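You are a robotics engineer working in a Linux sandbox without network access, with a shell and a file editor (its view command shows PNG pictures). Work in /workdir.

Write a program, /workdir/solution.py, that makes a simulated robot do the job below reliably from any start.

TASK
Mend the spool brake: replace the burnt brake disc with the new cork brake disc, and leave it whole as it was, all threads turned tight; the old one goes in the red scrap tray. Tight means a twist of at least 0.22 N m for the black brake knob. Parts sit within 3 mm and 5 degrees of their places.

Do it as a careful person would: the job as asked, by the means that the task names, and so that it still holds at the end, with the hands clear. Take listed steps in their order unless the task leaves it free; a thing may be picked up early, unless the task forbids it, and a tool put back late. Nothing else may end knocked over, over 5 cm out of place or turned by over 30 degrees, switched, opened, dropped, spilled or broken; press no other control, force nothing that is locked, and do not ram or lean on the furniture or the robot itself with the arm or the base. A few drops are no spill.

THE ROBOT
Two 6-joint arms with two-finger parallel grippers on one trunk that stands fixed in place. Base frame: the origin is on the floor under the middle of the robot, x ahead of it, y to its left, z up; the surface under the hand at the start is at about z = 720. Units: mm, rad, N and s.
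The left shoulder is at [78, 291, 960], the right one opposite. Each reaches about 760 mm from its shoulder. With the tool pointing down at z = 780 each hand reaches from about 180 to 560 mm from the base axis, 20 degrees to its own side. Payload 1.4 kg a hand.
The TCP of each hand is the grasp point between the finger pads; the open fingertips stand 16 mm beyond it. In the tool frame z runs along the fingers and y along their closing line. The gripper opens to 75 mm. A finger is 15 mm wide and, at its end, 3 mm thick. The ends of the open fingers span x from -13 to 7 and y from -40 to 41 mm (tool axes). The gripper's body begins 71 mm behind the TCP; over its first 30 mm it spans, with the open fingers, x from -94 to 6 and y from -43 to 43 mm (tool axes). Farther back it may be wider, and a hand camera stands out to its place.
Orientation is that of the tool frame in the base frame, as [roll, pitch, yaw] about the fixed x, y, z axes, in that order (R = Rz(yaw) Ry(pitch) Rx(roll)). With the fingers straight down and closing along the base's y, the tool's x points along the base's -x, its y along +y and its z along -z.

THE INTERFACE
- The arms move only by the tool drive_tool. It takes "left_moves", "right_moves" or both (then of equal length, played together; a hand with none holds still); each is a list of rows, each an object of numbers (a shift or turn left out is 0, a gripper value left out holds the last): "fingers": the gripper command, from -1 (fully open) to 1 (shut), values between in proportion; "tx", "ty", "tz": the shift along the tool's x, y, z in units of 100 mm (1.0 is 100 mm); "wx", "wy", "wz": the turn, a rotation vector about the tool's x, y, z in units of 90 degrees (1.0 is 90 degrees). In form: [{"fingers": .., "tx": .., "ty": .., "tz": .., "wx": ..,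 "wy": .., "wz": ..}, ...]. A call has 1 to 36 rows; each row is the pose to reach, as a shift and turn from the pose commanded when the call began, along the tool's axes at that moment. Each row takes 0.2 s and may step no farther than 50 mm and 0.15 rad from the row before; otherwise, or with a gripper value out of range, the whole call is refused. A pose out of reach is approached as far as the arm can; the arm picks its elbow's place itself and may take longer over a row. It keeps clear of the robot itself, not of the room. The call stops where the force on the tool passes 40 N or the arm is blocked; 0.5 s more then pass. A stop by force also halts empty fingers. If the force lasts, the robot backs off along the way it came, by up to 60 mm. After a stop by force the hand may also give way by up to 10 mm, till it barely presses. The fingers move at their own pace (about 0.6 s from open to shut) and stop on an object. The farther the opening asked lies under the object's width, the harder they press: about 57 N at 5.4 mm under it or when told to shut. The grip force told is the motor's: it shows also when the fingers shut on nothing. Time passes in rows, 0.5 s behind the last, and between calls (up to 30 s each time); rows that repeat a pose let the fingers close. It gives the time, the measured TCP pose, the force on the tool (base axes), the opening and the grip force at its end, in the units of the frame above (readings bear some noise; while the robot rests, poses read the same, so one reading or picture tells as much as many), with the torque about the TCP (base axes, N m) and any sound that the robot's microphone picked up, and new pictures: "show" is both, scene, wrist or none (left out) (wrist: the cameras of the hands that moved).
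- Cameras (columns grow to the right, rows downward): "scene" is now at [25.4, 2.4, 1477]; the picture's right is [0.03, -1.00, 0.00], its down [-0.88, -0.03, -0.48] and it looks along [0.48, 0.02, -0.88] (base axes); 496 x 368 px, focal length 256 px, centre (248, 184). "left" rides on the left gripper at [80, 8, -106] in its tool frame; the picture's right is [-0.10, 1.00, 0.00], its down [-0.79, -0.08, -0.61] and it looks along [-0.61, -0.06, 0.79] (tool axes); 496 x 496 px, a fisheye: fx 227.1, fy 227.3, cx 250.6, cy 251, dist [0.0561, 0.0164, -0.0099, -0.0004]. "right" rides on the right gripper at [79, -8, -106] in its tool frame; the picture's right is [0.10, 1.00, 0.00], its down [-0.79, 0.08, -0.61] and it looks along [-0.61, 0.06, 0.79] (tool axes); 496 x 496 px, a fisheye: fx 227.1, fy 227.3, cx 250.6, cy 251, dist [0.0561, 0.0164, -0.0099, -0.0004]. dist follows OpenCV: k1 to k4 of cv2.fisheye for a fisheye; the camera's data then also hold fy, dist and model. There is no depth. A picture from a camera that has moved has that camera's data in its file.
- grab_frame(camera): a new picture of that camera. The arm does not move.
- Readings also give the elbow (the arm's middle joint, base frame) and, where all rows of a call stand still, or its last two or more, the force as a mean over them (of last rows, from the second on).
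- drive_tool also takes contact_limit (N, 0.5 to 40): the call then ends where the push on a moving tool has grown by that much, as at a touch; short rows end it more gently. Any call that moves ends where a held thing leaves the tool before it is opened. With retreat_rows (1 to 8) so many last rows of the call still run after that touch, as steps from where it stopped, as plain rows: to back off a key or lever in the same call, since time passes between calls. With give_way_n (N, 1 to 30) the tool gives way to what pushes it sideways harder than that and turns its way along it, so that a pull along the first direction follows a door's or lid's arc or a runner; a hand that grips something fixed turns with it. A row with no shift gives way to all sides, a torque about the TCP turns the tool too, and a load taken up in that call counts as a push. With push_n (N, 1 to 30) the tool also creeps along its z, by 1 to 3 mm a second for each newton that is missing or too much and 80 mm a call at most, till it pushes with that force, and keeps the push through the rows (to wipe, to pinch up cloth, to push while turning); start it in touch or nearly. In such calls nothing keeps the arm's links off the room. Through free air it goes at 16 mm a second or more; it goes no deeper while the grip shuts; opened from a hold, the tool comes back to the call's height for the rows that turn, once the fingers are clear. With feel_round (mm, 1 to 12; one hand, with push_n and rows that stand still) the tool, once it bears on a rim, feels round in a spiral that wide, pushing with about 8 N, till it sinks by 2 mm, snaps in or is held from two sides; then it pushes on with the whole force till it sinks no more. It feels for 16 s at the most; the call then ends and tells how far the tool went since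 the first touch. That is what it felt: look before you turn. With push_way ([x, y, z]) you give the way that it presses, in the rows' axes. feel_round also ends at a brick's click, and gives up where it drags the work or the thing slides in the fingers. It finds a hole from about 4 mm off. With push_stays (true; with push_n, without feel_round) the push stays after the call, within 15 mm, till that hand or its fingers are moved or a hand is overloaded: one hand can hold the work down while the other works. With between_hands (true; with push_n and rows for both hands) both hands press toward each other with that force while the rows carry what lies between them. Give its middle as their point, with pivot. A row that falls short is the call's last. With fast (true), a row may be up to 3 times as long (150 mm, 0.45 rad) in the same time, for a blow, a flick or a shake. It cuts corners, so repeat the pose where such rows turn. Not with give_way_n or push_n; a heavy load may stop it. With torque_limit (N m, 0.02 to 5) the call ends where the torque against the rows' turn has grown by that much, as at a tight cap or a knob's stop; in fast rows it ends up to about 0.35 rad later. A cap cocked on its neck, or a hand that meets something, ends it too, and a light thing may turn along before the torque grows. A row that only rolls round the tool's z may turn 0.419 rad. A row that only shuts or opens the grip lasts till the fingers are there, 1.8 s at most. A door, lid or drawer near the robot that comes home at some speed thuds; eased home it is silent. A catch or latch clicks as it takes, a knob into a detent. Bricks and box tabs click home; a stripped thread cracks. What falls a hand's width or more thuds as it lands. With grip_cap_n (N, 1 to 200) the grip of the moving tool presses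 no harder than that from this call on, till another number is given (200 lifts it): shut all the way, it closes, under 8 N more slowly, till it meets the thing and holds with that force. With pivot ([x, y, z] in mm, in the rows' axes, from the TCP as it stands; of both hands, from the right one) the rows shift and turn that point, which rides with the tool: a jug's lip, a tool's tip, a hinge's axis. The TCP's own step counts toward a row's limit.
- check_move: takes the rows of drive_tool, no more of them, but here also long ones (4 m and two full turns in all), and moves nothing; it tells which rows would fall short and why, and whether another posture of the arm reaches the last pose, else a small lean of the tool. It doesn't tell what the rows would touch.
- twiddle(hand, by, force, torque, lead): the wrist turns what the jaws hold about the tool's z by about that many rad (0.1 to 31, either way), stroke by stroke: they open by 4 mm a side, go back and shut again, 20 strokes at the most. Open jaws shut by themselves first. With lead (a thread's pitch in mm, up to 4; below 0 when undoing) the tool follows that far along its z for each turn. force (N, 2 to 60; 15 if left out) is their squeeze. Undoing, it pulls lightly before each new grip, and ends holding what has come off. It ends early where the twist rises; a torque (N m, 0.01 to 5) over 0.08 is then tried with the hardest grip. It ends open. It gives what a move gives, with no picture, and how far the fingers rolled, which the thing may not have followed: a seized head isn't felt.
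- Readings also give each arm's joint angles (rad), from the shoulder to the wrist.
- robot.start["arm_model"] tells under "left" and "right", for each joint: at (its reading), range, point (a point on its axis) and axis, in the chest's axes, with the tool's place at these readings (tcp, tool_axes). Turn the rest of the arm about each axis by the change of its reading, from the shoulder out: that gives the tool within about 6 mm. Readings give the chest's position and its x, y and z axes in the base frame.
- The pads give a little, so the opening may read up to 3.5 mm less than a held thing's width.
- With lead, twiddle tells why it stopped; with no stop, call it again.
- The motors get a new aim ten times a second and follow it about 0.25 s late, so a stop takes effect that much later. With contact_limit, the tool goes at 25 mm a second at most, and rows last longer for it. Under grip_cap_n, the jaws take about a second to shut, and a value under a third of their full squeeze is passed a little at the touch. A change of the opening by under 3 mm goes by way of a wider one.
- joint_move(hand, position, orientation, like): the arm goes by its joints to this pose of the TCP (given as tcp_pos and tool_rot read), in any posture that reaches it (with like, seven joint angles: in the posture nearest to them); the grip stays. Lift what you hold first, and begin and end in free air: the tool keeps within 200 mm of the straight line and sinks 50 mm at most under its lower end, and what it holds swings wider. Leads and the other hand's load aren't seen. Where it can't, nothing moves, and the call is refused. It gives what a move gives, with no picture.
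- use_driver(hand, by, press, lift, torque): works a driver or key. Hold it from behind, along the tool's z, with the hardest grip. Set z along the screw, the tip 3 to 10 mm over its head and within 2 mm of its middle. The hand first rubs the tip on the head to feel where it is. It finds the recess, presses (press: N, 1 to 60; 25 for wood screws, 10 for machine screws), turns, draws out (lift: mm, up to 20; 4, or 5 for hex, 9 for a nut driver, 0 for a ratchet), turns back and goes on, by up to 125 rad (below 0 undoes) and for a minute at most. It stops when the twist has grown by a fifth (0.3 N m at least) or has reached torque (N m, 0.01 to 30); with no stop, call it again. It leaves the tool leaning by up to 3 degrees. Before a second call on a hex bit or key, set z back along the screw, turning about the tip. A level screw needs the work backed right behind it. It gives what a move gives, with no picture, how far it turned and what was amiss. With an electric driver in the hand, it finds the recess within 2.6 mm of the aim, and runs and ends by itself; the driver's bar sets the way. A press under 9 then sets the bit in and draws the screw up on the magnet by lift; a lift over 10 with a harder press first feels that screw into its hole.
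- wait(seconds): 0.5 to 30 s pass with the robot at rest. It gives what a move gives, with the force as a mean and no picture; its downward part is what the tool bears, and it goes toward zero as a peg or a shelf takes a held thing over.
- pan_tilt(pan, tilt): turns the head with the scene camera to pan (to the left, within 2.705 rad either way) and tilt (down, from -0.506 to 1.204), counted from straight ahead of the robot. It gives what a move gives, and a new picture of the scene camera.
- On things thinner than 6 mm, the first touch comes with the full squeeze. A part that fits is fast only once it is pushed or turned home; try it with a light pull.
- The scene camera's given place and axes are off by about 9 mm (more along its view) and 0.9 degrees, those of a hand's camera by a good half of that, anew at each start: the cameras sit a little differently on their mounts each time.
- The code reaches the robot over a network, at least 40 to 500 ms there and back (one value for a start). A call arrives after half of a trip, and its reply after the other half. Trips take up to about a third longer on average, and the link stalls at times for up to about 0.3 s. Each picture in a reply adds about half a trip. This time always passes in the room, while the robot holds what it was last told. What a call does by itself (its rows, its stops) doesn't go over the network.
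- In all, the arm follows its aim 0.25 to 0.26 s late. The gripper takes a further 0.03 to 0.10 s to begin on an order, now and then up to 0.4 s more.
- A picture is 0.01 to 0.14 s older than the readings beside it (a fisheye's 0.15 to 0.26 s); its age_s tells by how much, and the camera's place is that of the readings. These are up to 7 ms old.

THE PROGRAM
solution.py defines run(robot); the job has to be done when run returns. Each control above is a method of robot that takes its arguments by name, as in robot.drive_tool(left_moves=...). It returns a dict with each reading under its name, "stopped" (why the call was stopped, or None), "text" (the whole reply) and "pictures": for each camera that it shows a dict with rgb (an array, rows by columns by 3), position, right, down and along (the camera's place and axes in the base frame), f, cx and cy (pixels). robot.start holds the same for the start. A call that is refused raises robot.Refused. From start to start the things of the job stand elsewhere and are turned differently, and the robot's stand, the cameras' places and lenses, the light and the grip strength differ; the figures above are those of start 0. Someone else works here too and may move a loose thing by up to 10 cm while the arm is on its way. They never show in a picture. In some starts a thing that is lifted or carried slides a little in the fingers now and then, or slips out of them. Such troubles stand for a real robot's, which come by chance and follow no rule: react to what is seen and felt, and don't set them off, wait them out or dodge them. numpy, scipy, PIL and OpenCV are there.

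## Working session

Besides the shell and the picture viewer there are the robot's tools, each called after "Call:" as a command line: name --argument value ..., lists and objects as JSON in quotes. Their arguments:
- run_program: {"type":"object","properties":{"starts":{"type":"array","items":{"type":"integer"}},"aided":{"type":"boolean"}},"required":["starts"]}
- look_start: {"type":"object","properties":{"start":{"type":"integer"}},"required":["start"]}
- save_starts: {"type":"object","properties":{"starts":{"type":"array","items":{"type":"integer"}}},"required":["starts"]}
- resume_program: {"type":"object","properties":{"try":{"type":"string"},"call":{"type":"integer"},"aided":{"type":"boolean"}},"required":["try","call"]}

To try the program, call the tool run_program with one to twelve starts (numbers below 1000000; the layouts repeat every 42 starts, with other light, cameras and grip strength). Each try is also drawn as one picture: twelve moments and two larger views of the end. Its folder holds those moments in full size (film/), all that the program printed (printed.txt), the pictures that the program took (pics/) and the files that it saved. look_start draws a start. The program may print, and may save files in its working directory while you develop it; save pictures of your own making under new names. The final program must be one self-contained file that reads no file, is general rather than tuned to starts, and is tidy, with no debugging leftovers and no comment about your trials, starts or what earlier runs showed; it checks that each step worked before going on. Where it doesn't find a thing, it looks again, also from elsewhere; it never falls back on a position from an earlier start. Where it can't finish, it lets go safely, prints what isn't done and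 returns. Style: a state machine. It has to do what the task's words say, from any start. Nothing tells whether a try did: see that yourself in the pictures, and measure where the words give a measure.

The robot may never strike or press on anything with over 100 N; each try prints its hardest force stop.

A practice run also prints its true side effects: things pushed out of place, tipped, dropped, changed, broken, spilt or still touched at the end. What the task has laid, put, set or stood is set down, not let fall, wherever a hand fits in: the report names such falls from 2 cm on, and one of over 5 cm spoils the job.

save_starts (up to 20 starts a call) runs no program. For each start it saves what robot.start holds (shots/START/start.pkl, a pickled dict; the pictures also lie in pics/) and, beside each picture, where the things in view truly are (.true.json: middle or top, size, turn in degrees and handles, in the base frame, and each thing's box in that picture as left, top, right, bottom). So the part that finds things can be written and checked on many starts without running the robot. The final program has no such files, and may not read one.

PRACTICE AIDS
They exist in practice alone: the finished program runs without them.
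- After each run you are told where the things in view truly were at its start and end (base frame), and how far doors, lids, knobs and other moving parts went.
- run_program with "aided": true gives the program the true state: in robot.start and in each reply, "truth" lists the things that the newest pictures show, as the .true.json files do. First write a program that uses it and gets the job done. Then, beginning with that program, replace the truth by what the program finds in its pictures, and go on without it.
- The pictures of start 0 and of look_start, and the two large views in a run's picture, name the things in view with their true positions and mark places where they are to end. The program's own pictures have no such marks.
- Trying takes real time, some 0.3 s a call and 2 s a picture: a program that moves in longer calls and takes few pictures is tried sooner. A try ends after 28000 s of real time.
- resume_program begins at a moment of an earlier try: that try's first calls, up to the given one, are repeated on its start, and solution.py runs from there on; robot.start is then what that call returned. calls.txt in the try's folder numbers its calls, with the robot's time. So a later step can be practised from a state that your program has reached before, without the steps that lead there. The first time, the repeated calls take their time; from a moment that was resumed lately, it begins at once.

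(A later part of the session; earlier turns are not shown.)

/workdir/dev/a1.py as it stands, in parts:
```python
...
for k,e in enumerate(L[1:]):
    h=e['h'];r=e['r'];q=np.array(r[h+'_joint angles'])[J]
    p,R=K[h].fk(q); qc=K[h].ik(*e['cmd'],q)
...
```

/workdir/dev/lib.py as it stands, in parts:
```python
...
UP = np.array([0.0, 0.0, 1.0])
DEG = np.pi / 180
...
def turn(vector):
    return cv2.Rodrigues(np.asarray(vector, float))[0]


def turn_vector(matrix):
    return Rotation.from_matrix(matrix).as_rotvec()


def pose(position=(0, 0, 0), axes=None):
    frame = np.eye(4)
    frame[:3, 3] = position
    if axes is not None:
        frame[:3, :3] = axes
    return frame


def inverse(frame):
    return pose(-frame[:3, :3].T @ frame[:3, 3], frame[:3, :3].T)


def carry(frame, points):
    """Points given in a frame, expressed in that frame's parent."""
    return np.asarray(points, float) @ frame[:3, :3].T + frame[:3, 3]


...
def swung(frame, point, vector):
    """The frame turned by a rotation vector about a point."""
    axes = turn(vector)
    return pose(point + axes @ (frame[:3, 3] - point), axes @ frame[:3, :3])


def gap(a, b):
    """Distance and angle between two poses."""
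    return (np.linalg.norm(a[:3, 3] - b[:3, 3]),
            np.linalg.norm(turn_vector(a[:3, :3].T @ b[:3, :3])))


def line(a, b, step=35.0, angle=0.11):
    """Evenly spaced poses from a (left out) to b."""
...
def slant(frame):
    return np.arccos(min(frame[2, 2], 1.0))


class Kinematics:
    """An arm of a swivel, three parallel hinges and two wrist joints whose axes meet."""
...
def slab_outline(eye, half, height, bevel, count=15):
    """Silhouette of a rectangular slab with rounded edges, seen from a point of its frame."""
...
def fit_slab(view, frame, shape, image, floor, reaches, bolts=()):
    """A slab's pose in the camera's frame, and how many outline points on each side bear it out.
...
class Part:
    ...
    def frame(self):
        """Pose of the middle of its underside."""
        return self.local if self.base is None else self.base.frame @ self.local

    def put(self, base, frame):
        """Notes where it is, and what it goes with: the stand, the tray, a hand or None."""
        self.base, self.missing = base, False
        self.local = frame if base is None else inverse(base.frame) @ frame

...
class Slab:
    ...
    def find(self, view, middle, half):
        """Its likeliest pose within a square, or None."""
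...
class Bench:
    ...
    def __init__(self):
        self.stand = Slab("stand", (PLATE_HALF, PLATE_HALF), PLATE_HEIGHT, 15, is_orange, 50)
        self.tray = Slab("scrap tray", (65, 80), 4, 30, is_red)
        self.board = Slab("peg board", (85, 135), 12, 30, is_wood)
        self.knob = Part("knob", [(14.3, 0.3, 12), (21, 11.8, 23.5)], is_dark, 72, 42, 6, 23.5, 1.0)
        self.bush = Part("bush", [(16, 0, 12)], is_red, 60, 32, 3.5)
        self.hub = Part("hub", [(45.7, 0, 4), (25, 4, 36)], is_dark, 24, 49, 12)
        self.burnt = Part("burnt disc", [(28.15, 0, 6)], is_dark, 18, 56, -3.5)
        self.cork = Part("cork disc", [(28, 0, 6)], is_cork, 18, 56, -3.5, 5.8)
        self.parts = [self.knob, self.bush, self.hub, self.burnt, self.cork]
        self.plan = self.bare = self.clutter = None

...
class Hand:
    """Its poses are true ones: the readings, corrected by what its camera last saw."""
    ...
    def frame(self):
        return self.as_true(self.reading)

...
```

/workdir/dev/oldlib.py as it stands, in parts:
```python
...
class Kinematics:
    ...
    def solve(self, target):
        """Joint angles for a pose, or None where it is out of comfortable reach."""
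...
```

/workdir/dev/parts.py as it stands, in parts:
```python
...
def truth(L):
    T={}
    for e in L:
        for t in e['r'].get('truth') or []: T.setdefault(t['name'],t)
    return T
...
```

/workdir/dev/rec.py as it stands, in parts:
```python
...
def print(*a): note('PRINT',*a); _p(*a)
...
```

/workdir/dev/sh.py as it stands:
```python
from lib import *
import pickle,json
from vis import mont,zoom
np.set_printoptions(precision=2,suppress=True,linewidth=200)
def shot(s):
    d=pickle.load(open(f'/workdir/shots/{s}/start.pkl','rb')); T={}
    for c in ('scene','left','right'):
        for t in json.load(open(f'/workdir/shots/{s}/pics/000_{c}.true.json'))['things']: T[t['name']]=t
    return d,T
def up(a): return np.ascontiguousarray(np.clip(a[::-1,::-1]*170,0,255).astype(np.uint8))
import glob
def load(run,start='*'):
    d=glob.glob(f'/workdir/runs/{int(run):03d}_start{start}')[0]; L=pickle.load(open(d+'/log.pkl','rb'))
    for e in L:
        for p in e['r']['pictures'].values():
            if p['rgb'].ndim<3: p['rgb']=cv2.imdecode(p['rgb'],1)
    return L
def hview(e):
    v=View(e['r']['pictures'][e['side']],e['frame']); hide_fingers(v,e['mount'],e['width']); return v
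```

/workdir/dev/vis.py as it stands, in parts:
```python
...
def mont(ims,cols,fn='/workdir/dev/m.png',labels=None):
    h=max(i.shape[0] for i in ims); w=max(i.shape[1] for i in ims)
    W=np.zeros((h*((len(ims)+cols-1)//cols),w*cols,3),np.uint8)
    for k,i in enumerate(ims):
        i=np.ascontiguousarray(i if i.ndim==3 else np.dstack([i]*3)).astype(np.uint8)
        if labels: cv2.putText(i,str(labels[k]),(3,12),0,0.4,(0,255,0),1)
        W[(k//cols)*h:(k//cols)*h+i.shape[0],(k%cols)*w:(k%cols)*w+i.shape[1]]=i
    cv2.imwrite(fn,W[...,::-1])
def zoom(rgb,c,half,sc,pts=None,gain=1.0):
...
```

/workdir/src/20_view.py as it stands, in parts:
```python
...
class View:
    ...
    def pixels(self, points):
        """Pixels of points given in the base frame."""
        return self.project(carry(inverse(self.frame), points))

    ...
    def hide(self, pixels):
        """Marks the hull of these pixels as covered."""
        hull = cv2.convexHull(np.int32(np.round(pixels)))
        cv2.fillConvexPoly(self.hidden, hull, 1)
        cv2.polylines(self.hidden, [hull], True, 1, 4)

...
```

```bash
cd /workdir; sed -n 136,400p runs/014_start51/out.txt | cut -c1-150 | grep -v "stroke [0-9] \|stroke 1[0-8]"
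```

```text
173  520    load hub q0.98 w 48.9 [ 1.1  0.1 29.8] -0.2 at [ 1.6  1.4 89.3] TRUE [2, 5, 89] t2 y-36
174  522    load hub q0.98 w 48.9 [ 1.1  0.1 29.8] -0.1 at [ 1.1  1.3 89. ] TRUE [1, 4, 88] t3 y-36
174  522   home miss [-0.7  0.1 -0.1] F [ 0.1 -0.1 -0.5] lag [-0.  -2.9 -1. ]
175  524    load hub q1.00 w 48.9 [ 1.1  0.1 29.8] 0.2 at [-1.1 -1.2 71.4] TRUE [-1, 3, 71] t3 y-36
175  524   home miss [ 0.2 -1.1 -0.5] F [ 0.5  0.4 -1. ] lag [ 1.  -1.8 -1.4]
176  526    load hub q1.00 w 48.9 [ 1.2  0.1 29.8] 0.7 at [ 0.9 -1.2 47.4] TRUE [0, 0, 48] t3 y-36
177  528    load hub q1.00 w 48.9 [ 1.   0.1 29.8] 0.0 at [ 0.4 -1.6 38.4] TRUE [0, 0, 38] t2 y-35
177  528   home miss [-0.5  0.3 -1.7] F [ 0.6 -0.1  8.4] lag [  0.1   0.3 -15.2]
178  530    load hub q0.94 w 48.9 [ 1.   0.3 29.2] -0.2 at [ 0.5 -0.2 24.5] TRUE [0, -1, 24] t0 y-36
178  530   home miss [-0.5 -0.7 -0.3] F [ 0.2 -0.9  9.2] lag [ -0.5   0.8 -14. ]
180  533   let go hub TRUE [0, 0, 24] t0 y-35
180  533   seated hub True q1.00 TRUE [0, 0, 24] t0 y-35
180  533 STATE fit_bush
181  537    part bush q1.00 [200.7 -56.4   2.3] slant 1.6 TRUE [188, -47, 0] t0 y-91
181  537  route bush right lean 13.0 cost 1 veer 0 to [253. -77.] off [ 16.7 -17.8  -0.2] [-5.1  1.2  1.4] mount True
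182  540    part bush q1.00 [199.8 -56.2   1.9] slant 1.6 TRUE [188, -47, 0] t0 y-91
182  540   home miss [1.2 1.5 1.7] F [-0.7 -0.6 -0.2] lag [ 2.2 -2.3 -3.4]
183  541    part bush q1.00 [198.9 -55.4   2.2] slant 1.9 TRUE [188, -47, 0] t0 y-91
184  543    part bush q1.00 [198.1 -53.7   2.6] slant 1.8 TRUE [188, -47, 0] t0 y-91
185  544    part bush q1.00 [198.2 -53.4   2.4] slant 2.2 TRUE [188, -47, 0] t0 y-91
186  546    part bush q1.00 [198.4 -53.2   2.9] slant 1.8 TRUE [188, -47, 0] t0 y-91
186  546   home miss [1.7 0.7 2.8] F [ 0.6 -0.5  0. ] lag [ 2.  -0.4  1.8]
188  550    load bush q1.00 w 30.4 [ 1.   0.  21.2] 12.3 at [198.2 -52.5  35.4] TRUE [187, -46, 33] t0 y-91
189  553    load bush q1.00 w 30.4 [ 1.1 -0.  21.4] 11.4 at [ -1.7   1.1 100.7] TRUE [-4, -1, 97] t0 y-65
190  555    load bush q1.00 w 30.4 [ 1.6 -0.  20.6] 12.1 at [-2.2 -1.7 90.4] TRUE [-3, 0, 90] t1 y-64
191  556    load bush q1.00 w 30.4 [ 1.3  0.  21.1] 11.6 at [ 1.6  2.  89.5] TRUE [2, 2, 90] t0 y-64
192  558    load bush q1.00 w 30.4 [ 1.5  0.  20.9] 11.8 at [ 0.3 -0.3 89. ] TRUE [1, 0, 89] t1 y-64
192  558   home miss [-0.6  0.  -0.1] F [-0.6 -0.7  0.8] lag [ 1.8 -1.4 -1.3]
193  560    load bush q1.00 w 30.4 [ 3.7 -0.2 18.1] 12.7 at [-0.6 -1.4 75.1] TRUE [1, 0, 73] t1 y-64
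194  562    load bush q1.00 w 30.4 [ 3.4 -0.2 18.5] 12.0 at [-0.1 -0.6 70.5] TRUE [2, 1, 69] t0 y-65
194  562   home miss [-0.2  0.6  0.7] F [-0.2 -0.7  1.4] lag [ 1.  -1.5 -3.1]
195  563    load bush q1.00 w 30.4 [ 3.2 -0.2 18.8] 11.7 at [-0.1 -0.5 68.4] TRUE [1, 1, 68] t0 y-65
196  565    load bush q1.00 w 30.4 [ 3.4 -0.2 18.5] 12.5 at [-1.2 -1.1 67.5] TRUE [1, 0, 67] t1 y-65
197  567    load bush q0.94 w 30.4 [ 2.4 -0.  19. ] 13.0 at [-0.6 -1.  61.5] TRUE [0, 0, 60] t0 y-65
197  567   home miss [ 0.3  0.7 -1. ] F [-1.3 -2.2 15.2] lag [  3.2   1.9 -15.8]
199  570   let go bush TRUE [0, 0, 60] t0 y-65
199  570   seated bush True q1.00 TRUE [0, 0, 60] t0 y-65
199  570 STATE start_knob
200  574    part knob q0.93 [119.  -95.2  -1.4] slant 0.9 TRUE [111, -85, 0] t0 y-148
200  574  route knob right lean 13.0 cost 1 veer 0 to [253. -77.] off [ 14.1 -17.9  -4.1] [-5.2  1.1  1.2] mount True
201  576    part knob q0.93 [119.  -94.6  -2.1] slant 1.0 TRUE [111, -85, 0] t0 y-148
201  576   home miss [-0.7  1.5 -0.4] F [0.2 0.1 0. ] lag [-0.5 -3.  -3.8]
202  579    part knob q0.87 [118.3 -92.2  -2.5] slant 2.7 TRUE [111, -85, 0] t0 y-148
203  580    part knob q0.87 [118.5 -91.4  -1.1] slant 2.2 TRUE [111, -85, 0] t0 y-148
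204  582    part knob q0.89 [118.5 -90.9  -0.9] slant 2.1 TRUE [111, -85, 0] t0 y-148
205  583    part knob q0.89 [118.1 -91.2  -0.7] slant 1.9 TRUE [111, -85, 0] t0 y-148
205  583   home miss [-0.5 -0.4 -0.3] F [-0.2 -0.9 -1. ] lag [2.3 0.9 0.3]
207  587    load knob q0.95 w 41.8 [ 4.5 -0.3 27.4] 10.5 at [118.2 -90.2  29.9] TRUE [109, -84, 32] t0 y-148
208  590    load knob q0.93 w 41.8 [ 4.6 -0.4 27.2] 10.9 at [ -1.1   2.6 101.3] TRUE [-1, 1, 103] t4 y-122
209  594    load knob q0.90 w 41.8 [ 3.7 -0.6 28.2] 7.6 at [ 2.4  0.8 95.4] TRUE [5, -2, 97] t4 y-77
210  598    load knob q0.88 w 41.8 [ 4.2 -0.4 27.6] 8.9 at [-3.6  0.3 90.3] TRUE [-8, 0, 91] t4 y-120
211  601    load knob q0.90 w 41.8 [ 4.2 -0.5 27.8] 9.9 at [ 0.6 -0.5 92.3] TRUE [-2, 2, 93] t4 y-166
213  606    load knob q0.88 w 41.7 [ 4.7 -0.6 27.5] 9.8 at [-2.4 -1.8 86.1] TRUE [2, -5, 88] t5 y-76
214  608    load knob q0.85 w 41.7 [ 3.5 -0.7 28.4] 7.0 at [ 3.1  2.8 84.6] TRUE [3, -1, 86] t4 y-77
215  610    load knob q0.76 w 41.7 [ 6.  -1.1 26.1] 9.8 at [-1.7 -3.6 86.6] TRUE [-3, -2, 88] t7 y-76
216  611    load knob q0.83 w 41.7 [ 2.9 -0.7 28.6] 5.4 at [-0.3  5.7 84.6] TRUE [-2, 4, 86] t5 y-75
217  613    load knob q0.83 w 41.7 [ 3.3 -0.6 28.7] 7.2 at [-1.  -2.  83.5] TRUE [-1, -4, 87] t8 y-76
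217  613   home miss [0.  1.7 0.3] F [-0.5 -2.   0.4] lag [ 2.5 -0.9 -1.6]
218  615    load knob q0.80 w 41.7 [ 3.8 -0.6 28.2] 7.4 at [ 1.4 -0.4 80. ] TRUE [1, -2, 82] t8 y-76
218  615 pressed 0 [0.  1.7 0.3] [ 1.3 -0.7 80.4] [-0.9  0.4  4.3]
219  619    load knob q0.81 w 41.7 [ 3.2 -0.3 28.6] 7.1 at [ 7.7  2.6 80.9] TRUE [1, 6, 82] t7 y-166
219  619 turned [ 1.8  6.3 79.6] [-0.8 -0.4  5.6] [-3.  2.  3.]
223  626    load knob q0.84 w 41.7 [ 2.9 -0.7 29.1] 6.1 at [-0.2  0.7 88.4] TRUE [4, -5, 92] t6 y-78
224  628    load knob q0.88 w 41.7 [ 4.8 -0.4 27. ] 10.8 at [ 0.1 -2.4 85.9] TRUE [1, -4, 87] t7 y-77
225  629    load knob q0.80 w 41.7 [ 4.1 -1.  27.9] 7.3 at [-0.9 -0.  82.4] TRUE [-3, -1, 82] t4 y-76
226  631    load knob q0.83 w 41.7 [ 4.2 -0.5 27.8] 9.2 at [ 0.3 -0.1 85.9] TRUE [1, -2, 88] t6 y-76
227  633    load knob q0.80 w 41.7 [ 5.1 -0.6 26.9] 9.9 at [ 1.5 -0.9 85.8] TRUE [0, -1, 86] t5 y-76
227  633   home miss [-0.9  0.6 -0.3] F [ 1.1  0.2 -0.6] lag [-0.6 -1.1 -1.7]
228  635    load knob q0.73 w 41.7 [ 5.7 -1.  25.9] 9.8 at [ 0.4 -0.6 81.7] TRUE [0, 0, 82] t4 y-76
228  635 pressed 1 [-0.9  0.6 -0.3] [ 0.9 -0.2 82. ] [0.9 0.2 6.7]
229  639    load knob q0.86 w 41.7 [ 5.3 -0.4 26.1] 11.9 at [ 6.1 -3.7 81.6] TRUE [0, 0, 82] t4 y-166
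229  639 turned [-0.2 -0.2 81.8] [-2.8 -4.4  6.6] [ 0. -6.  5.]
233  646    load knob q0.74 w 41.7 [ 6.  -0.4 25.4] 11.1 at [-2.  -0.5 86.9] TRUE [1, -3, 85] t1 y-77
234  648    load knob q0.81 w 41.7 [ 6.  -0.7 25.6] 11.0 at [-0.  -1.9 83.9] TRUE [1, -3, 84] t2 y-77
235  650    load knob q0.66 w 41.7 [ 4.5 -0.6 27.1] 8.7 at [-0.8  2.2 83.4] TRUE [-1, 1, 84] t2 y-76
236  651    load knob q0.81 w 41.7 [ 5.4 -0.4 26.2] 10.3 at [ 0.3 -0.9 86. ] TRUE [0, 0, 87] t4 y-76
237  653    load knob q0.72 w 41.7 [ 8.2 -1.3 23.2] 11.7 at [ 1.4 -3.5 86.3] TRUE [-2, 0, 83] t3 y-76
237  653   home miss [ 0.2  2.2 -0.7] F [ 0.3  2.2 -0.9] lag [ 1.4 -1.3 -0.5]
238  656    load knob q0.69 w 41.7 [ 6.4 -0.9 25.2] 10.8 at [ 0.4 -0.7 81.4] TRUE [0, 0, 81] t3 y-76
238  656 pressed 2 [ 0.2  2.2 -0.7] [ 1.2 -0.9 82.4] [-0.8 -0.6  7.5]
239  659    load knob q0.86 w 41.4 [ 5.1 -0.3 25.7] 11.0 at [ 4.5 -3.5 81.1] TRUE [0, 0, 80] t0 y-165
239  659 turned [-0.3 -1.  80.8] [-3.8 -5.6  3.9] [ 58. -29.   9.]
243  665   let go knob TRUE [0, 0, 80] t0 y-166
243  665 STATE tighten_knob
245  678  route knob left lean 13.0 cost 1 veer 0 to [253. -77.] off [13.1 19.1 -5.5] [3.2 1.4 1.2] mount True
246  681   home miss [-0.3  1.8 -0.8] F [-0.4  2.   0.1] lag [ 0.4 -2.  -1.2]
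248  684   home miss [0.7 0.5 1.5] F [ 0.5 -0.5 -0.1] lag [ 0.1  1.5 -2.5]
291  851 stroke 19 False None 41.4 [ 0.2  0.3 -0.5] [26. 24.  9.]
293  863 stroke 20 True None 41.4 [-1.9  1.4  0.2] [-22. -16.   5.]
295  874 stroke 21 True None 41.4 [-1.6  3.  -1.1] [-41. -24.   7.]
297  885    stopped: stopped in row 15 (left hand): the torque grew by the amount asked; the commanded pose is now the measured one
297  885 stroke 22 True stopped in row 15 (left hand): the torque grew by the amount asked; the commanded pose is now the measured one 41.4 [-0.5 -0.6
298  886 hold [ 0.1 -0.8 -0.2] [ 3. -1.  0.] [-3.124, 0.283, 2.15]
300  888 hold [-1.4 -0.9 -0.3] [  5. -12.  19.] [-3.124, 0.283, 2.147]
302  891 hold [-1.5  0.9 -0.4] [ 11. -26.  32.] [-3.126, 0.282, 2.117]
304  893 hold [-1.6  0.8  0.5] [ 18. -30.  39.] [-3.128, 0.283, 2.084]
307  897   let go knob TRUE [0, 0, 72] t0 y-27
307  897   seated knob False q0.74 TRUE [0, 0, 72] t0 y-27
307  897 seated False
308  904 END
```

```bash
cd /workdir/dev; cat > c2.py <<'EOF'
from sh import *
def reading(r,side): return pose(r[side+'_tcp_pos'],Rotation.from_euler('xyz',r[side+'_tool_rot']).as_matrix())
def rowpose(w): return pose([100*w.get(k,0) for k in ('tx','ty','tz')],turn(np.array([w.get(k,0) for k in ('wx','wy','wz')])*90*DEG))
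def chain(L):
    cmd={s:reading(L[0]['r'],s) for s in ('left','right')}; out=[]
    for i,e in enumerate(L):
        for s in cmd:
            rows=e['kw'].get(s+'_moves')
            if not rows: continue
            old=cmd[s]; path=[old@rowpose(w) for w in rows]; r=reading(e['r'],s); cmd[s]=r if e['r']['stopped'] else path[-1]
            out.append(dict(i=i,side=s,c0=old,c1=cmd[s],r0=reading(L[i-1]['r'],s),r1=r,path=path,stop=e['r']['stopped'],w=e['r'][s+'_width'],F=np.array(e['r'][s+'_ft_force'])))
    return out
if __name__=='__main__':
    np.set_printoptions(precision=1,suppress=True,linewidth=200,sign=' ',floatmode='fixed')
    S=[]
    for s in (42,51,64,75):
        for d in chain(load(14,s)):
            y=0.0; p=d['c1'][:3,3]; b=np.arctan2(p[1]-(291 if d['side']=='left' else -291),p[0]-78); R=turn(-b*UP)
            dc=R@(d['c1'][:3,3]-d['c0'][:3,3]); dr=R@(d['r1'][:3,3]-d['r0'][:3,3]); l0=R@(d['c0'][:3,3]-d['r0'][:3,3]); l1=R@(d['c1'][:3,3]-d['r1'][:3,3])
            ac=R@turn_vector(d['c1'][:3,:3]@d['c0'][:3,:3].T)/DEG; a0=R@turn_vector(d['c0'][:3,:3]@d['r0'][:3,:3].T)/DEG; a1=R@turn_vector(d['c1'][:3,:3]@d['r1'][:3,:3].T)/DEG
            if d['stop'] or np.linalg.norm(d['F'])>3 or len(d['path'])>8: continue
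            S.append(np.r_[dc,dr,l0,l1,ac,a0,a1,s,d['i']])
    S=np.array(S); small=(np.linalg.norm(S[:,:3],axis=1)<7)&(np.linalg.norm(S[:,:3],axis=1)>.3)
    print(small.sum())
    for r in S[small][:40]: print(int(r[-2]),int(r[-1]),'dc',r[:3],'dr',r[3:6],'l0',r[6:9],'l1',r[9:12],'| ac',r[12:15],'a0',r[15:18],'a1',r[18:21])
    for name,m in (('small',small),('down',(S[:,2]<-9)&(np.linalg.norm(S[:,:2],axis=1)<7)),('up',(S[:,2]>9)&(np.linalg.norm(S[:,:2],axis=1)<7))):
        print(name,m.sum(),'l1 mean',S[m,9:12].mean(0),'sd',S[m,9:12].std(0),'sd(l1-l0)',(S[m,9:12]-S[m,6:9]).std(0),'a1',S[m,18:21].mean(0),S[m,18:21].std(0),'sd(a1-a0)',(S[m,18:21]-S[m,15:18]).std(0))
EOF
python c2.py
```

```text
77
42 68 dc [-1.0 -2.8 -2.7] dr [-0.6 -1.1 -3.3] l0 [-2.4  1.1 -3.9] l1 [-2.8 -0.6 -3.3] | ac [ 0.3 -0.2 -0.7] a0 [ 0.2  0.5  0.2] a1 [ 0.4  0.3 -0.2]
42 108 dc [ 2.5 -0.4  0.4] dr [ 1.6 -0.5 -1.5] l0 [-0.2 -0.8  0.0] l1 [ 0.7 -0.7  1.9] | ac [-0.6 -1.7 -0.1] a0 [ 0.2  0.1  0.3] a1 [-0.2 -0.5  0.2]
42 109 dc [ 1.0 -0.2  2.4] dr [ 0.2 -0.5  1.5] l0 [ 0.7 -0.7  1.9] l1 [ 1.4 -0.4  2.8] | ac [-0.5 -0.8 -0.1] a0 [-0.2 -0.5  0.2] a1 [-0.2 -0.4  0.2]
42 110 dc [ 0.9  1.3  1.1] dr [-0.4  0.6  0.5] l0 [ 1.4 -0.5  2.8] l1 [ 2.8  0.3  3.4] | ac [ 0.1  0.5 -0.1] a0 [-0.2 -0.4  0.2] a1 [-0.2 -0.4 -0.0]
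42 124 dc [-1.0 -0.4 -5.5] dr [-0.8 -0.0 -5.7] l0 [ 1.4  0.0  5.8] l1 [ 1.1 -0.4  6.1] | ac [ 0.2 -2.8  0.1] a0 [-0.3 -0.3  0.2] a1 [-0.1 -1.0  0.3]
42 125 dc [ 1.6  0.2 -0.4] dr [ 0.9  0.0 -1.2] l0 [ 1.1 -0.4  6.1] l1 [ 1.8 -0.2  6.8] | ac [ 0.1 -1.5  0.1] a0 [-0.1 -1.0  0.3] a1 [ 0.0 -0.6  0.0]
42 126 dc [-0.6  0.2  2.6] dr [-0.3 -0.4  7.3] l0 [ 1.8 -0.2  6.8] l1 [ 1.6  0.4  2.1] | ac [-0.1  1.3 -0.1] a0 [ 0.0 -0.6  0.0] a1 [-0.1 -0.0  0.0]
42 127 dc [ 0.5  0.2 -6.4] dr [ 2.3  0.9 -3.9] l0 [ 1.6  0.4  2.1] l1 [-0.3 -0.2 -0.3] | ac [ 0.1 -0.2 -0.1] a0 [-0.1 -0.0  0.0] a1 [ 0.0  0.0 -0.2]
42 128 dc [-2.0  0.0 -2.2] dr [-3.3 -0.6 -5.4] l0 [-0.3 -0.2 -0.3] l1 [ 1.0  0.3  2.9] | ac [ 0.2  0.4 -0.1] a0 [ 0.0  0.0 -0.2] a1 [ 0.0  0.0 -0.1]
42 135 dc [-1.4 -0.0 -1.0] dr [-0.3  0.8  0.7] l0 [ 1.8 -0.0  7.4] l1 [ 0.6 -0.8  5.7] | ac [-0.1  0.2  0.1] a0 [-0.1 -0.9  0.1] a1 [-0.2 -0.6  0.1]
42 136 dc [ 1.2 -0.2 -4.7] dr [ 1.2 -0.9 -3.5] l0 [ 0.6 -0.8  5.7] l1 [ 0.6 -0.1  4.5] | ac [ 0.2 -0.7  0.1] a0 [-0.2 -0.6  0.1] a1 [-0.1 -0.5  0.3]
42 143 dc [ 0.4 -0.2  1.1] dr [-0.3 -0.7  1.1] l0 [ 1.8 -0.9  9.8] l1 [ 2.5 -0.5  9.8] | ac [-0.0 -0.1 -0.2] a0 [-0.1 -0.8 -0.0] a1 [-0.1 -1.0 -0.1]
42 144 dc [ 2.4 -0.5 -0.0] dr [ 4.8 -0.2  4.8] l0 [ 2.5 -0.5  9.8] l1 [ 0.1 -0.8  5.0] | ac [ 0.2 -1.1 -0.2] a0 [-0.1 -1.0 -0.1] a1 [-0.0 -0.5 -0.1]
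42 145 dc [-2.3 -0.4 -4.4] dr [-3.5 -0.3 -4.5] l0 [ 0.1 -0.8  5.0] l1 [ 1.3 -0.9  5.1] | ac [ 0.1  0.6  0.0] a0 [-0.0 -0.5 -0.1] a1 [ 0.2 -0.5 -0.0]
51 10 dc [-4.7  0.7 -1.8] dr [-4.4  1.6 -2.3] l0 [-1.6  1.4 -1.9] l1 [-1.9  0.4 -1.3] | ac [-0.2  0.8  0.0] a0 [ 0.2  0.2  0.3] a1 [-0.0  0.2 -0.0]
51 80 dc [ 3.0 -4.9  3.0] dr [ 1.9 -7.3 -1.0] l0 [-0.4 -0.7 -2.9] l1 [ 0.7  1.7  1.2] | ac [-1.3 -0.6 23.3] a0 [-0.0  0.3 -0.2] a1 [ 0.2  0.0  0.3]
51 82 dc [-0.9 -3.3 -5.2] dr [-1.7 -2.6 -5.9] l0 [-0.8 -0.0 -4.3] l1 [ 0.0 -0.6 -3.6] | ac [-0.7  0.0 -0.9] a0 [-0.2  0.2 -0.4] a1 [-0.0  0.2 -0.4]
51 108 dc [-1.2 -1.9 -0.7] dr [-2.5 -1.1 -3.0] l0 [-0.2 -1.0 -1.8] l1 [ 1.1 -1.8  0.5] | ac [ 1.0  0.1  0.3] a0 [-0.1  0.4 -0.2] a1 [ 0.4  0.0  0.1]
51 110 dc [-1.0 -0.6 -1.4] dr [ 0.3 -0.6 -0.3] l0 [ 0.0 -1.2 -1.1] l1 [-1.3 -1.2 -2.1] | ac [ 0.2  0.0  0.2] a0 [ 0.1  0.1  0.1] a1 [ 0.2  0.1 -0.2]
51 111 dc [-1.7  2.1 -0.5] dr [-4.6  0.8 -5.5] l0 [-1.3 -1.2 -2.1] l1 [ 1.6  0.1  2.8] | ac [-0.8  0.2 -0.3] a0 [ 0.2  0.1 -0.2] a1 [-0.2 -0.3 -0.1]
51 113 dc [ 3.2  2.4 -1.5] dr [ 3.3  0.6 -0.5] l0 [ 1.0 -0.9  3.7] l1 [ 1.0  0.9  2.7] | ac [-0.4 -1.1  0.2] a0 [-0.1 -0.3 -0.1] a1 [-0.3 -0.4  0.2]
51 115 dc [-0.4 -1.1 -5.2] dr [-0.6 -0.8 -5.0] l0 [ 0.4  0.6 -1.6] l1 [ 0.6  0.3 -1.8] | ac [ 0.4  0.1  0.2] a0 [-0.1  0.1  0.3] a1 [ 0.3 -0.2  0.2]
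51 119 dc [-0.2 -0.8  5.3] dr [-0.5 -0.6 10.5] l0 [ 1.3  1.6  3.7] l1 [ 1.5  1.4 -1.5] | ac [ 0.0  3.1 -0.0] a0 [ 0.3 -0.5 -0.0] a1 [ 0.4 -0.1  0.1]
51 123 dc [ 2.6 -1.4  2.4] dr [ 4.2 -0.8  8.2] l0 [ 1.3  0.9  3.4] l1 [-0.3  0.3 -2.4] | ac [-0.2  2.0 -0.2] a0 [-0.0 -0.4  0.1] a1 [-0.1  0.7  0.1]
51 130 dc [ 0.3  0.0 -2.9] dr [-0.5 -1.1 -8.1] l0 [-0.3  2.7 -4.3] l1 [ 0.5  3.8  0.9] | ac [  2.9 -10.8   0.3] a0 [ 0.2  0.2  0.1] a1 [ 1.1 -0.3 -0.1]
51 134 dc [-2.1 -1.5 -6.2] dr [-2.5 -2.3 -7.0] l0 [-0.1 -0.8 -1.2] l1 [ 0.3  0.0 -0.4] | ac [ 0.7  1.7 -0.0] a0 [ 0.1  0.4 -0.3] a1 [ 0.2  0.4 -0.2]
51 136 dc [-0.7  1.8 -3.7] dr [-1.5  1.1 -5.2] l0 [-0.7  0.4 -4.2] l1 [ 0.1  1.2 -2.7] | ac [-0.3  0.0 -0.0] a0 [ 0.4  0.5 -0.3] a1 [ 0.0  0.4 -0.2]
51 141 dc [-0.1 -0.7 -2.9] dr [-0.1 -0.6 -0.7] l0 [ 0.5 -1.1  1.1] l1 [ 0.4 -1.3 -1.1] | ac [-0.1  0.2  0.3] a0 [ 0.1 -0.2 -0.1] a1 [ 0.1  0.1  0.2]
51 142 dc [-0.8  0.1 -2.4] dr [-0.0 -0.3 -2.3] l0 [ 0.4 -1.3 -1.1] l1 [-0.3 -0.9 -1.2] | ac [-0.3  0.0  0.4] a0 [ 0.1  0.1  0.2] a1 [-0.3  0.3  0.0]
51 149 dc [ 1.6  1.1  4.1] dr [ 1.8  1.3  2.2] l0 [ 1.5  0.9  0.0] l1 [ 1.3  0.7  1.9] | ac [-0.1 -0.6 -0.3] a0 [-0.2  0.1  0.1] a1 [-0.3 -0.3 -0.1]
51 158 dc [-1.5 -0.9  2.6] dr [-0.3  0.3  0.3] l0 [-0.6 -0.0 -5.4] l1 [-1.9 -1.2 -3.1] | ac [-0.5  2.0  0.2] a0 [ 0.2  0.2 -0.1] a1 [-0.1  0.9 -0.1]
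51 164 dc [-1.2 -4.9 -1.3] dr [-1.0 -4.8 -2.5] l0 [ 0.0 -3.2 -4.3] l1 [-0.2 -3.3 -3.2] | ac [-0.6  0.1  0.1] a0 [-0.0  0.3 -0.2] a1 [-0.3  0.1 -0.1]
51 166 dc [-1.9  1.8 -0.5] dr [-2.6  0.3 -2.5] l0 [-1.0 -3.6 -3.5] l1 [-0.2 -2.1 -1.5] | ac [-0.0  0.0  0.0] a0 [-0.4  0.2 -0.1] a1 [-0.4 -0.0 -0.1]
51 167 dc [ 1.5  1.7  2.7] dr [-0.2  0.7  0.4] l0 [-0.2 -2.1 -1.5] l1 [ 1.5 -1.1  0.7] | ac [ 0.1 -0.6 -0.0] a0 [-0.4 -0.0 -0.1] a1 [-0.2 -0.6 -0.1]
51 168 dc [ 1.5  1.7  2.6] dr [ 1.8  1.4  1.9] l0 [ 1.4 -1.1  0.7] l1 [ 1.1 -0.9  1.4] | ac [ 0.1 -0.5  0.0] a0 [-0.2 -0.6 -0.1] a1 [-0.0 -0.4  0.0]
51 173 dc [ 1.5 -1.2 -1.6] dr [ 3.3 -1.8 -1.3] l0 [ 1.1 -2.3 -0.7] l1 [-0.7 -1.7 -1.0] | ac [-0.6  1.2 -0.1] a0 [-0.4 -0.1  0.2] a1 [-0.5  0.3 -0.0]
51 174 dc [-3.0  0.6 -0.3] dr [-1.2  0.5 -0.4] l0 [-0.7 -1.7 -1.0] l1 [-2.4 -1.6 -1.0] | ac [-0.1  0.4 -0.1] a0 [-0.5  0.3 -0.0] a1 [-0.2  0.3 -0.1]
51 184 dc [-2.9  1.7 -1.7] dr [-3.5  1.0 -3.6] l0 [-1.5 -2.6 -5.3] l1 [-0.9 -2.0 -3.4] | ac [-0.3  0.4  0.2] a0 [-0.1  0.3  0.0] a1 [-0.0  0.3  0.1]
51 185 dc [ 0.6  2.5  2.3] dr [-0.6  1.7 -0.5] l0 [-0.9 -2.0 -3.4] l1 [ 0.3 -1.1 -0.5] | ac [ 0.2 -0.2  0.1] a0 [-0.0  0.3  0.1] a1 [ 0.0 -0.0  0.2]
51 186 dc [ 1.4  1.2  2.6] dr [ 0.1  1.3  0.3] l0 [ 0.3 -1.1 -0.5] l1 [ 1.6 -1.2  1.8] | ac [-0.3 -0.5  0.0] a0 [ 0.0 -0.0  0.2] a1 [-0.1 -0.5  0.2]
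small 77 l1 mean [ 0.1 -0.8 -0.2] sd [ 1.3  1.4  2.8] sd(l1-l0) [ 1.2  0.8  2.0] a1 [ 0.0 -0.0 -0.0] [ 0.3  0.4  0.2] sd(a1-a0) [ 0.3  0.4  0.2]
down 64 l1 mean [-0.7 -0.5 -3.1] sd [ 1.3  1.7  1.4] sd(l1-l0) [ 1.3  0.9  2.9] a1 [ 0.0  0.2 -0.0] [ 0.2  0.3  0.2] sd(a1-a0) [ 0.2  0.3  0.2]
up 51 l1 mean [ 1.4 -0.9  3.6] sd [ 1.4  1.7  3.0] sd(l1-l0) [ 2.9  0.9  7.9] a1 [ 0.0 -0.4 -0.1] [ 0.3  0.4  0.3] sd(a1-a0) [ 0.2  0.7  0.2]
```

```bash
cd /workdir/dev; cat > c3.py <<'EOF'
from c2 import *
import matplotlib; matplotlib.use('Agg'); import matplotlib.pyplot as plt
def jac(arm,q):
    M=np.eye(4); P=[];A=[]
    for p,a,d in zip(arm.points,arm.axes,q-arm.home):
        P.append(carry(M,p)); A.append(M[:3,:3]@a); M=swung(M,P[-1],A[-1]*d)
    t=(M@arm.tool)[:3,3]
    return np.array([np.r_[np.cross(a,t-p),a] for p,a in zip(P,A)]).T
def twist(a,b): return np.r_[a[:3,3]-b[:3,3],turn_vector(a[:3,:3]@b[:3,:3].T)]
def data(run,s):
    L=load(run,s); H={k:Hand(type('R',(),dict(start=L[0]['r'])),k) for k in ('left','right')}; out=[]
    for d in chain(L):
        if d['stop']: continue
        k=d['side']; q1=np.array(L[d['i']]['r'][k+'_joint angles'])[Kinematics.JOINTS]; J=jac(H[k].arm,q1)
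        lag=np.linalg.solve(J,twist(d['c1'],d['r1']))
        path=[d['c0']]+d['path']; 
        segs=[np.linalg.solve(J,twist(b,a)) for a,b in zip(path,path[1:]) if gap(a,b)[0]+gap(a,b)[1]>1e-3]
        if not segs or np.linalg.norm(d['F'])>3 or gap(d['c0'],d['c1'])[0]>60 or gap(d['c0'],d['c1'])[1]>0.3 : continue
        dq=np.linalg.solve(J,twist(d['r1'],d['r0']))
        out.append(np.r_[lag,dq,d['w'],k=='left',d['i']])
    return np.array(out)
if __name__=='__main__':
    fig,ax=plt.subplots(4,6,figsize=(20,11))
    for r,s in enumerate((42,51,64,75)):
        D=data(14,s)
        for j in range(6):
            ax[r,j].scatter(np.clip(D[:,6+j]*1e3,-60,60),D[:,j]*1e3,c=np.where(D[:,13]>0,'r','b'),s=np.where(D[:,12]>70,8,25),alpha=.6); ax[r,j].grid(); ax[r,j].set_ylim(-16,16)
    plt.tight_layout(); plt.savefig('m.png',dpi=80)
EOF
python c3.py
```

```text
Traceback (most recent call last):
  File "/workdir/dev/c3.py", line 2, in <module>
    import matplotlib; matplotlib.use('Agg'); import matplotlib.pyplot as plt
    ^^^^^^^^^^^^^^^^^
ModuleNotFoundError: No module named 'matplotlib'
```

View /workdir/dev/m.png

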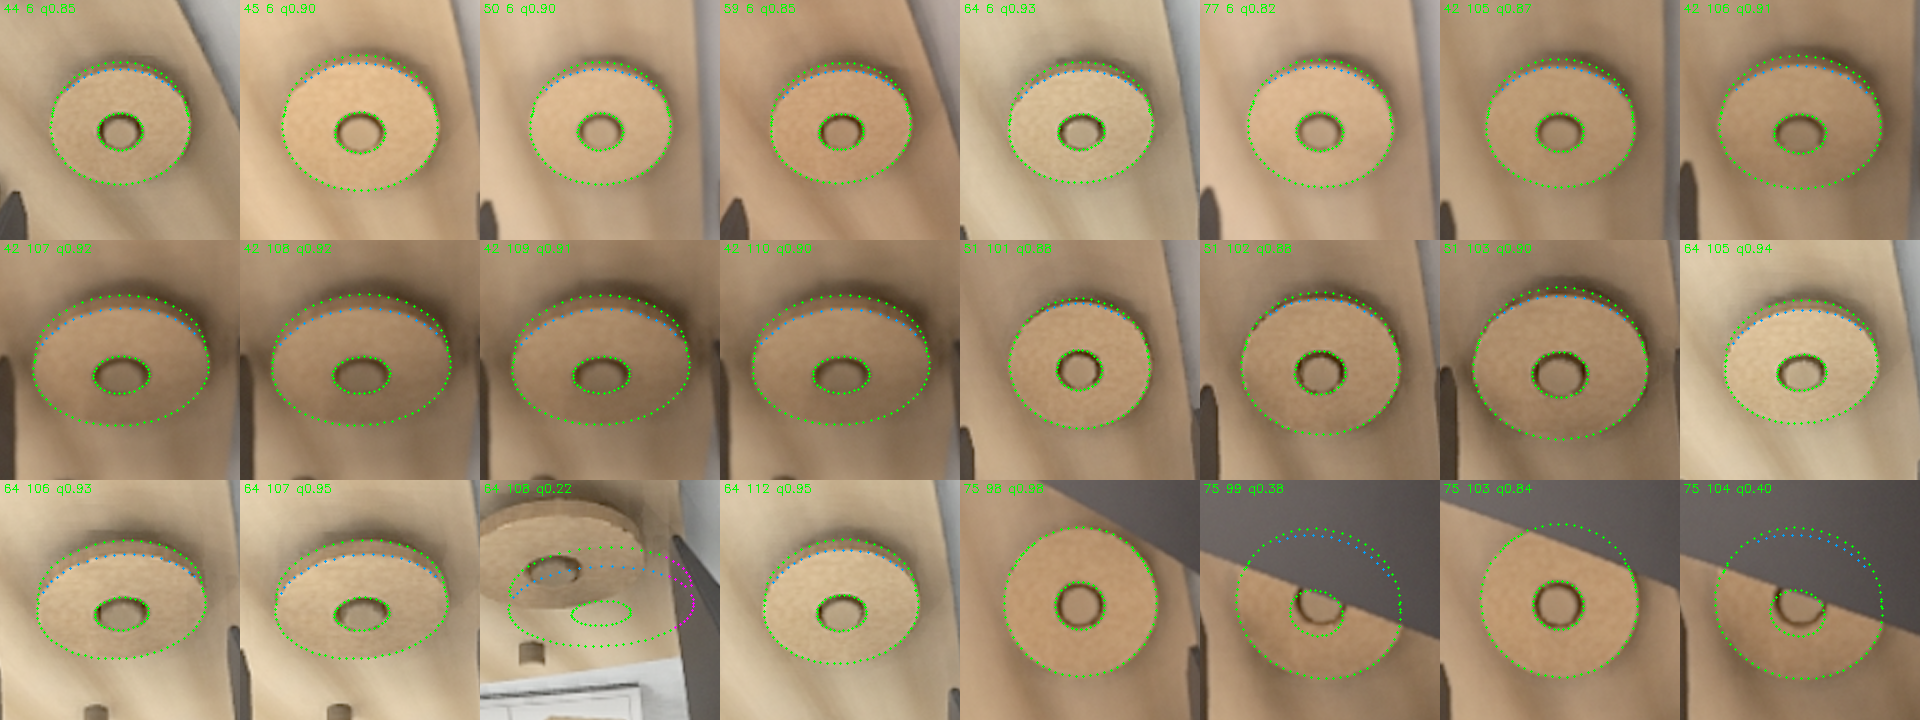

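```bash
cd /workdir/dev; sed -i '/matplotlib/d' c3.py; python - <<'EOF'
import re
s=open('c3.py').read(); s=s[:s.index("if __name__")]+'''
def scatter(x,y,col,xl,yl,W=250,H=200):
    im=np.full((H,W,3),255,np.uint8); cv2.rectangle(im,(0,0),(W-1,H-1),(0,0,0)); cv2.line(im,(W//2,0),(W//2,H),(150,150,150)); 
    for k in (-.5,0,.5): cv2.line(im,(0,int(H/2*(1-k))),(W,int(H/2*(1-k))),(190,190,190))
    for a,b,c in zip(x,y,col): cv2.circle(im,(int(W/2+np.clip(a/xl,-.97,.97)*W/2),int(H/2-np.clip(b/yl,-.97,.97)*H/2)),2,c,-1)
    return im
if __name__=='__main__':
    ims=[]
    for r,s in enumerate((42,51,64,75)):
        D=data(14,s)
        for j in range(6): ims.append(scatter(D[:,6+j]*1e3,D[:,j]*1e3,[((255,0,0) if l else (0,0,255)) if w>70 else ((255,160,0) if l else (0,190,190)) for w,l in D[:,12:14]],50,20))
    mont(ims,6)
'''
open('c3.py','w').write(s)
EOF
python c3.py
```

```text
(no output)
```

View /workdir/dev/m.png

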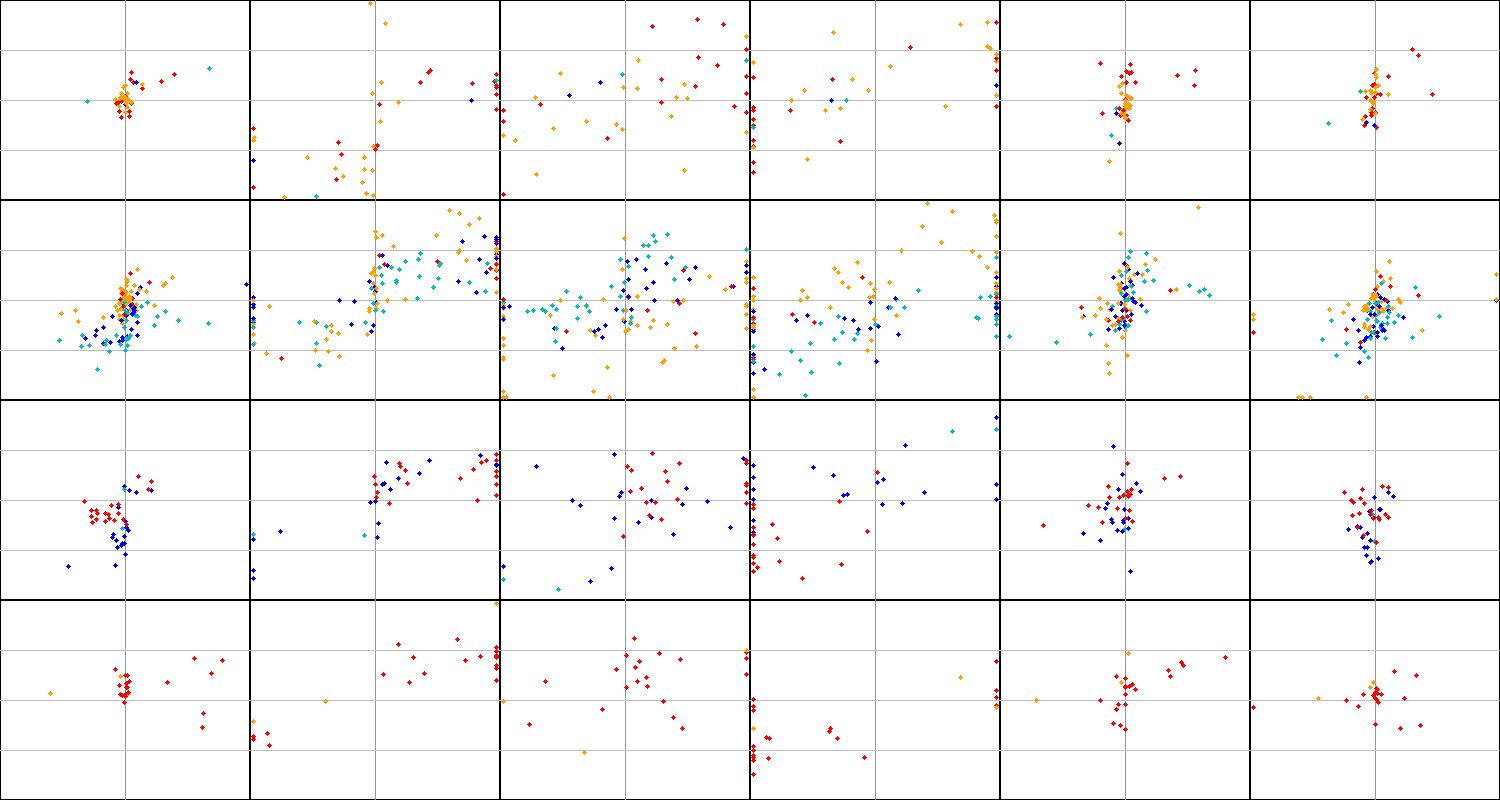

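```bash
cd /workdir/dev; python - <<'EOF'
from sh import *
L=load(14,51)
last=None
for i,e in enumerate(L):
    T={t['name']:t for t in e['r'].get('truth') or []}
    s=T.get('orange spindle stand'); k=T.get('black brake knob')
    if s and (i>240 or i<16 or i in(64,65)) and e['r']['pictures']: print(i,s['centre'],s['yaw'],'| knob',k and (k['centre'],k['yaw']))
print(T['black brake knob'])
for i in (15,16,17,295,297): print(i,L[i]['r']['left_moment'],L[i]['r']['right_moment'],[k for k in L[i]['r'] if k not in L[3]['r']])
EOF
ls /workdir/runs/014_start51; cat /workdir/runs/014_start51/*.txt | grep -i "went\|moving\|turn" | grep -v "^ *[0-9]" | head
```

```text
0 [246.0, -76.0, 761.0] -65.0 | knob ([246.0, -76.0, 804.0], -65.0)
3 [246.0, -76.0, 761.0] -65.0 | knob ([246.0, -76.0, 804.0], -65.0)
4 [246.0, -76.0, 761.0] -65.0 | knob ([246.0, -76.0, 804.0], -65.0)
5 [246.0, -76.0, 761.0] -65.0 | knob ([246.0, -76.0, 804.0], -65.0)
7 [246.0, -76.0, 761.0] -65.0 | knob ([246.0, -76.0, 804.0], -65.0)
8 [246.0, -76.0, 761.0] -65.0 | knob ([246.0, -76.0, 804.0], -65.0)
9 [246.0, -76.0, 761.0] -65.0 | knob ([246.0, -76.0, 804.0], -65.0)
10 [246.0, -76.0, 761.0] -65.0 | knob ([246.0, -76.0, 804.0], -65.0)
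11 [246.0, -76.0, 761.0] -65.0 | knob ([246.0, -76.0, 804.0], -65.0)
12 [246.0, -76.0, 761.0] -65.0 | knob ([246.0, -76.0, 804.0], -65.0)
13 [246.0, -76.0, 761.0] -65.0 | knob ([246.0, -76.0, 804.0], -65.0)
14 [246.0, -76.0, 761.0] -65.0 | knob ([246.0, -76.0, 804.0], -65.0)
64 [245.0, -77.0, 761.0] -65.0 | knob ([243.0, -77.0, 832.0], -76.0)
65 [245.0, -77.0, 761.0] -65.0 | knob ([355.0, -157.0, 786.0], -147.0)
243 [245.0, -77.0, 761.0] -65.0 | knob ([245.0, -77.0, 812.0], -166.0)
245 [245.0, -77.0, 761.0] -65.0 | knob ([245.0, -77.0, 812.0], -166.0)
246 [245.0, -77.0, 761.0] -65.0 | knob ([245.0, -77.0, 812.0], -166.0)
247 [245.0, -77.0, 761.0] -65.0 | knob ([245.0, -77.0, 812.0], -166.0)
248 [245.0, -77.0, 761.0] -65.0 | knob ([245.0, -77.0, 812.0], -166.0)
249 [245.0, -77.0, 761.0] -65.0 | knob ([245.0, -77.0, 812.0], -166.0)
250 [245.0, -77.0, 761.0] -65.0 | knob ([245.0, -77.0, 812.0], -166.0)
251 [245.0, -77.0, 761.0] -65.0 | knob ([245.0, -77.0, 812.0], -166.0)
298 [245.0, -77.0, 761.0] -65.0 | knob ([245.0, -77.0, 804.0], -21.0)
300 [245.0, -77.0, 761.0] -65.0 | knob ([245.0, -77.0, 804.0], -22.0)
302 [245.0, -77.0, 761.0] -65.0 | knob ([245.0, -77.0, 804.0], -23.0)
304 [245.0, -76.0, 761.0] -65.0 | knob ([245.0, -76.0, 804.0], -25.0)
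307 [245.0, -76.0, 761.0] -65.0 | knob ([245.0, -76.0, 804.0], -27.0)
{'name': 'black brake knob', 'centre': [245.0, -76.0, 804.0], 'size': [44.0, 44.0, 24.0], 'yaw': -27.0, 'tilt': 0, 'foot_top_z': [792.0, 816.0]}
15 [0.03, 0.01, 0.0] [0.24, 0.0, 0.01] ['left_mean force', 'right_mean force', "right joints allow a turn about the tool's z of"]
16 [0.05, 0.01, 0.0] [0.09, 0.32, -0.07] ["right joints allow a turn about the tool's z of"]
17 [-0.02, -0.03, 0.02] [-0.05, -0.04, 0.04] ['left_mean force', 'right_mean force', "right joints allow a turn about the tool's z of"]
295 [-0.41, -0.24, 0.07] [0.01, 0.04, 0.0] ["left joints allow a turn about the tool's z of"]
297 [0.02, 0.11, -0.01] [0.0, -0.04, 0.0] ["left joints allow a turn about the tool's z of", 'stopped in row 15 (left hand)']
calls.txt
film
film.png
log.pkl
out.txt
pics
printed.txt
solution.py
```

```bash
cd /workdir/dev; cat > c4.py <<'EOF'
from parts import *
np.set_printoptions(precision=1,suppress=True)
ims=[]
for s in (42,51,64,75):
    L=load(14,s); T=truth(L); tr=[t for n,t in T.items() if 'tray' in n][0]
    idx=[i for i,e in enumerate(L) if 'side' in e and 50<e['width']<58 and np.linalg.norm(e['parts']['burnt disc'][:2,3]-e['frame'][:2,3])<150 and np.linalg.norm(e['parts']['burnt disc'][:2,3]-e['stand'][:2,3])>100]
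    i=idx[0]; e=L[i]; v=hview(e); burnt.put(None,e['parts']['burnt disc']); burnt.hide(v)
    b=[t for t in e['r']['truth'] if 'burnt' in t['name']][0]
    true=np.array(tr['centre'])[:2]-b['centre'][:2]
    F=tray.find(v,burnt.frame[:3,3],140)
    img=120*(v.rgb[...,1]+8)/(v.rgb[...,0]+8)
    seen,sup=fit_slab(v,F,((65,80),30,2.0),img,5,(24,12,6,3,3)); G=v.frame@seen
    print(s,i,tr['size'],'true',true,'find',F[:2,3]-burnt.frame[:2,3],'fit',G[:2,3]-burnt.frame[:2,3],G[2,3],sup,'slant',slant(G)/DEG, [ (t['centre'],t['yaw']) for t in L[i+3]['r']['truth'] if 'tray' in t['name']],tr['centre'],tr['yaw'])
    p,_,_=slab_outline(inverse(seen)[:3,3],(65,80),30,2.0); p2,_,_=slab_outline((inverse(F)@v.frame)[:3,3],(65,80),30,2.0)
    ims.append(zoom(v.rgb,(248,248),200,1,[(v.pixels(carry(G,p)),(0,255,0)),(v.pixels(carry(F,p2)),(0,255,255))]))
    ims.append(zoom(hview(L[i+3]).rgb,(248,248),200,1))
mont(ims,4)
EOF
python c4.py
```

```text
42 99 [130.0, 160.0, 30.0] true [-9.  1.] find [-27.1   4.9] fit [-27.4  11.5] 697.7953869278518 [ 0 15 15 15] slant 4.28248501136701 [([427.0, -194.0, 735.0], -93.0), ([360.0, -450.0, 750.0], 180.0)] [429.0, -202.0, 735.0] -93.0Traceback (most recent call last):
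  File "/workdir/dev/c4.py", line 16, in <module>
    ims.append(zoom(hview(L[i+3]).rgb,(248,248),200,1))
                    ~~~~~^^^^^^^^
  File "/workdir/dev/sh.py", line 19, in hview
    v=View(e['r']['pictures'][e['side']],e['frame']); hide_fingers(v,e['mount'],e['width']); return v
                              ~^^^^^^^^
KeyError: 'side'
```

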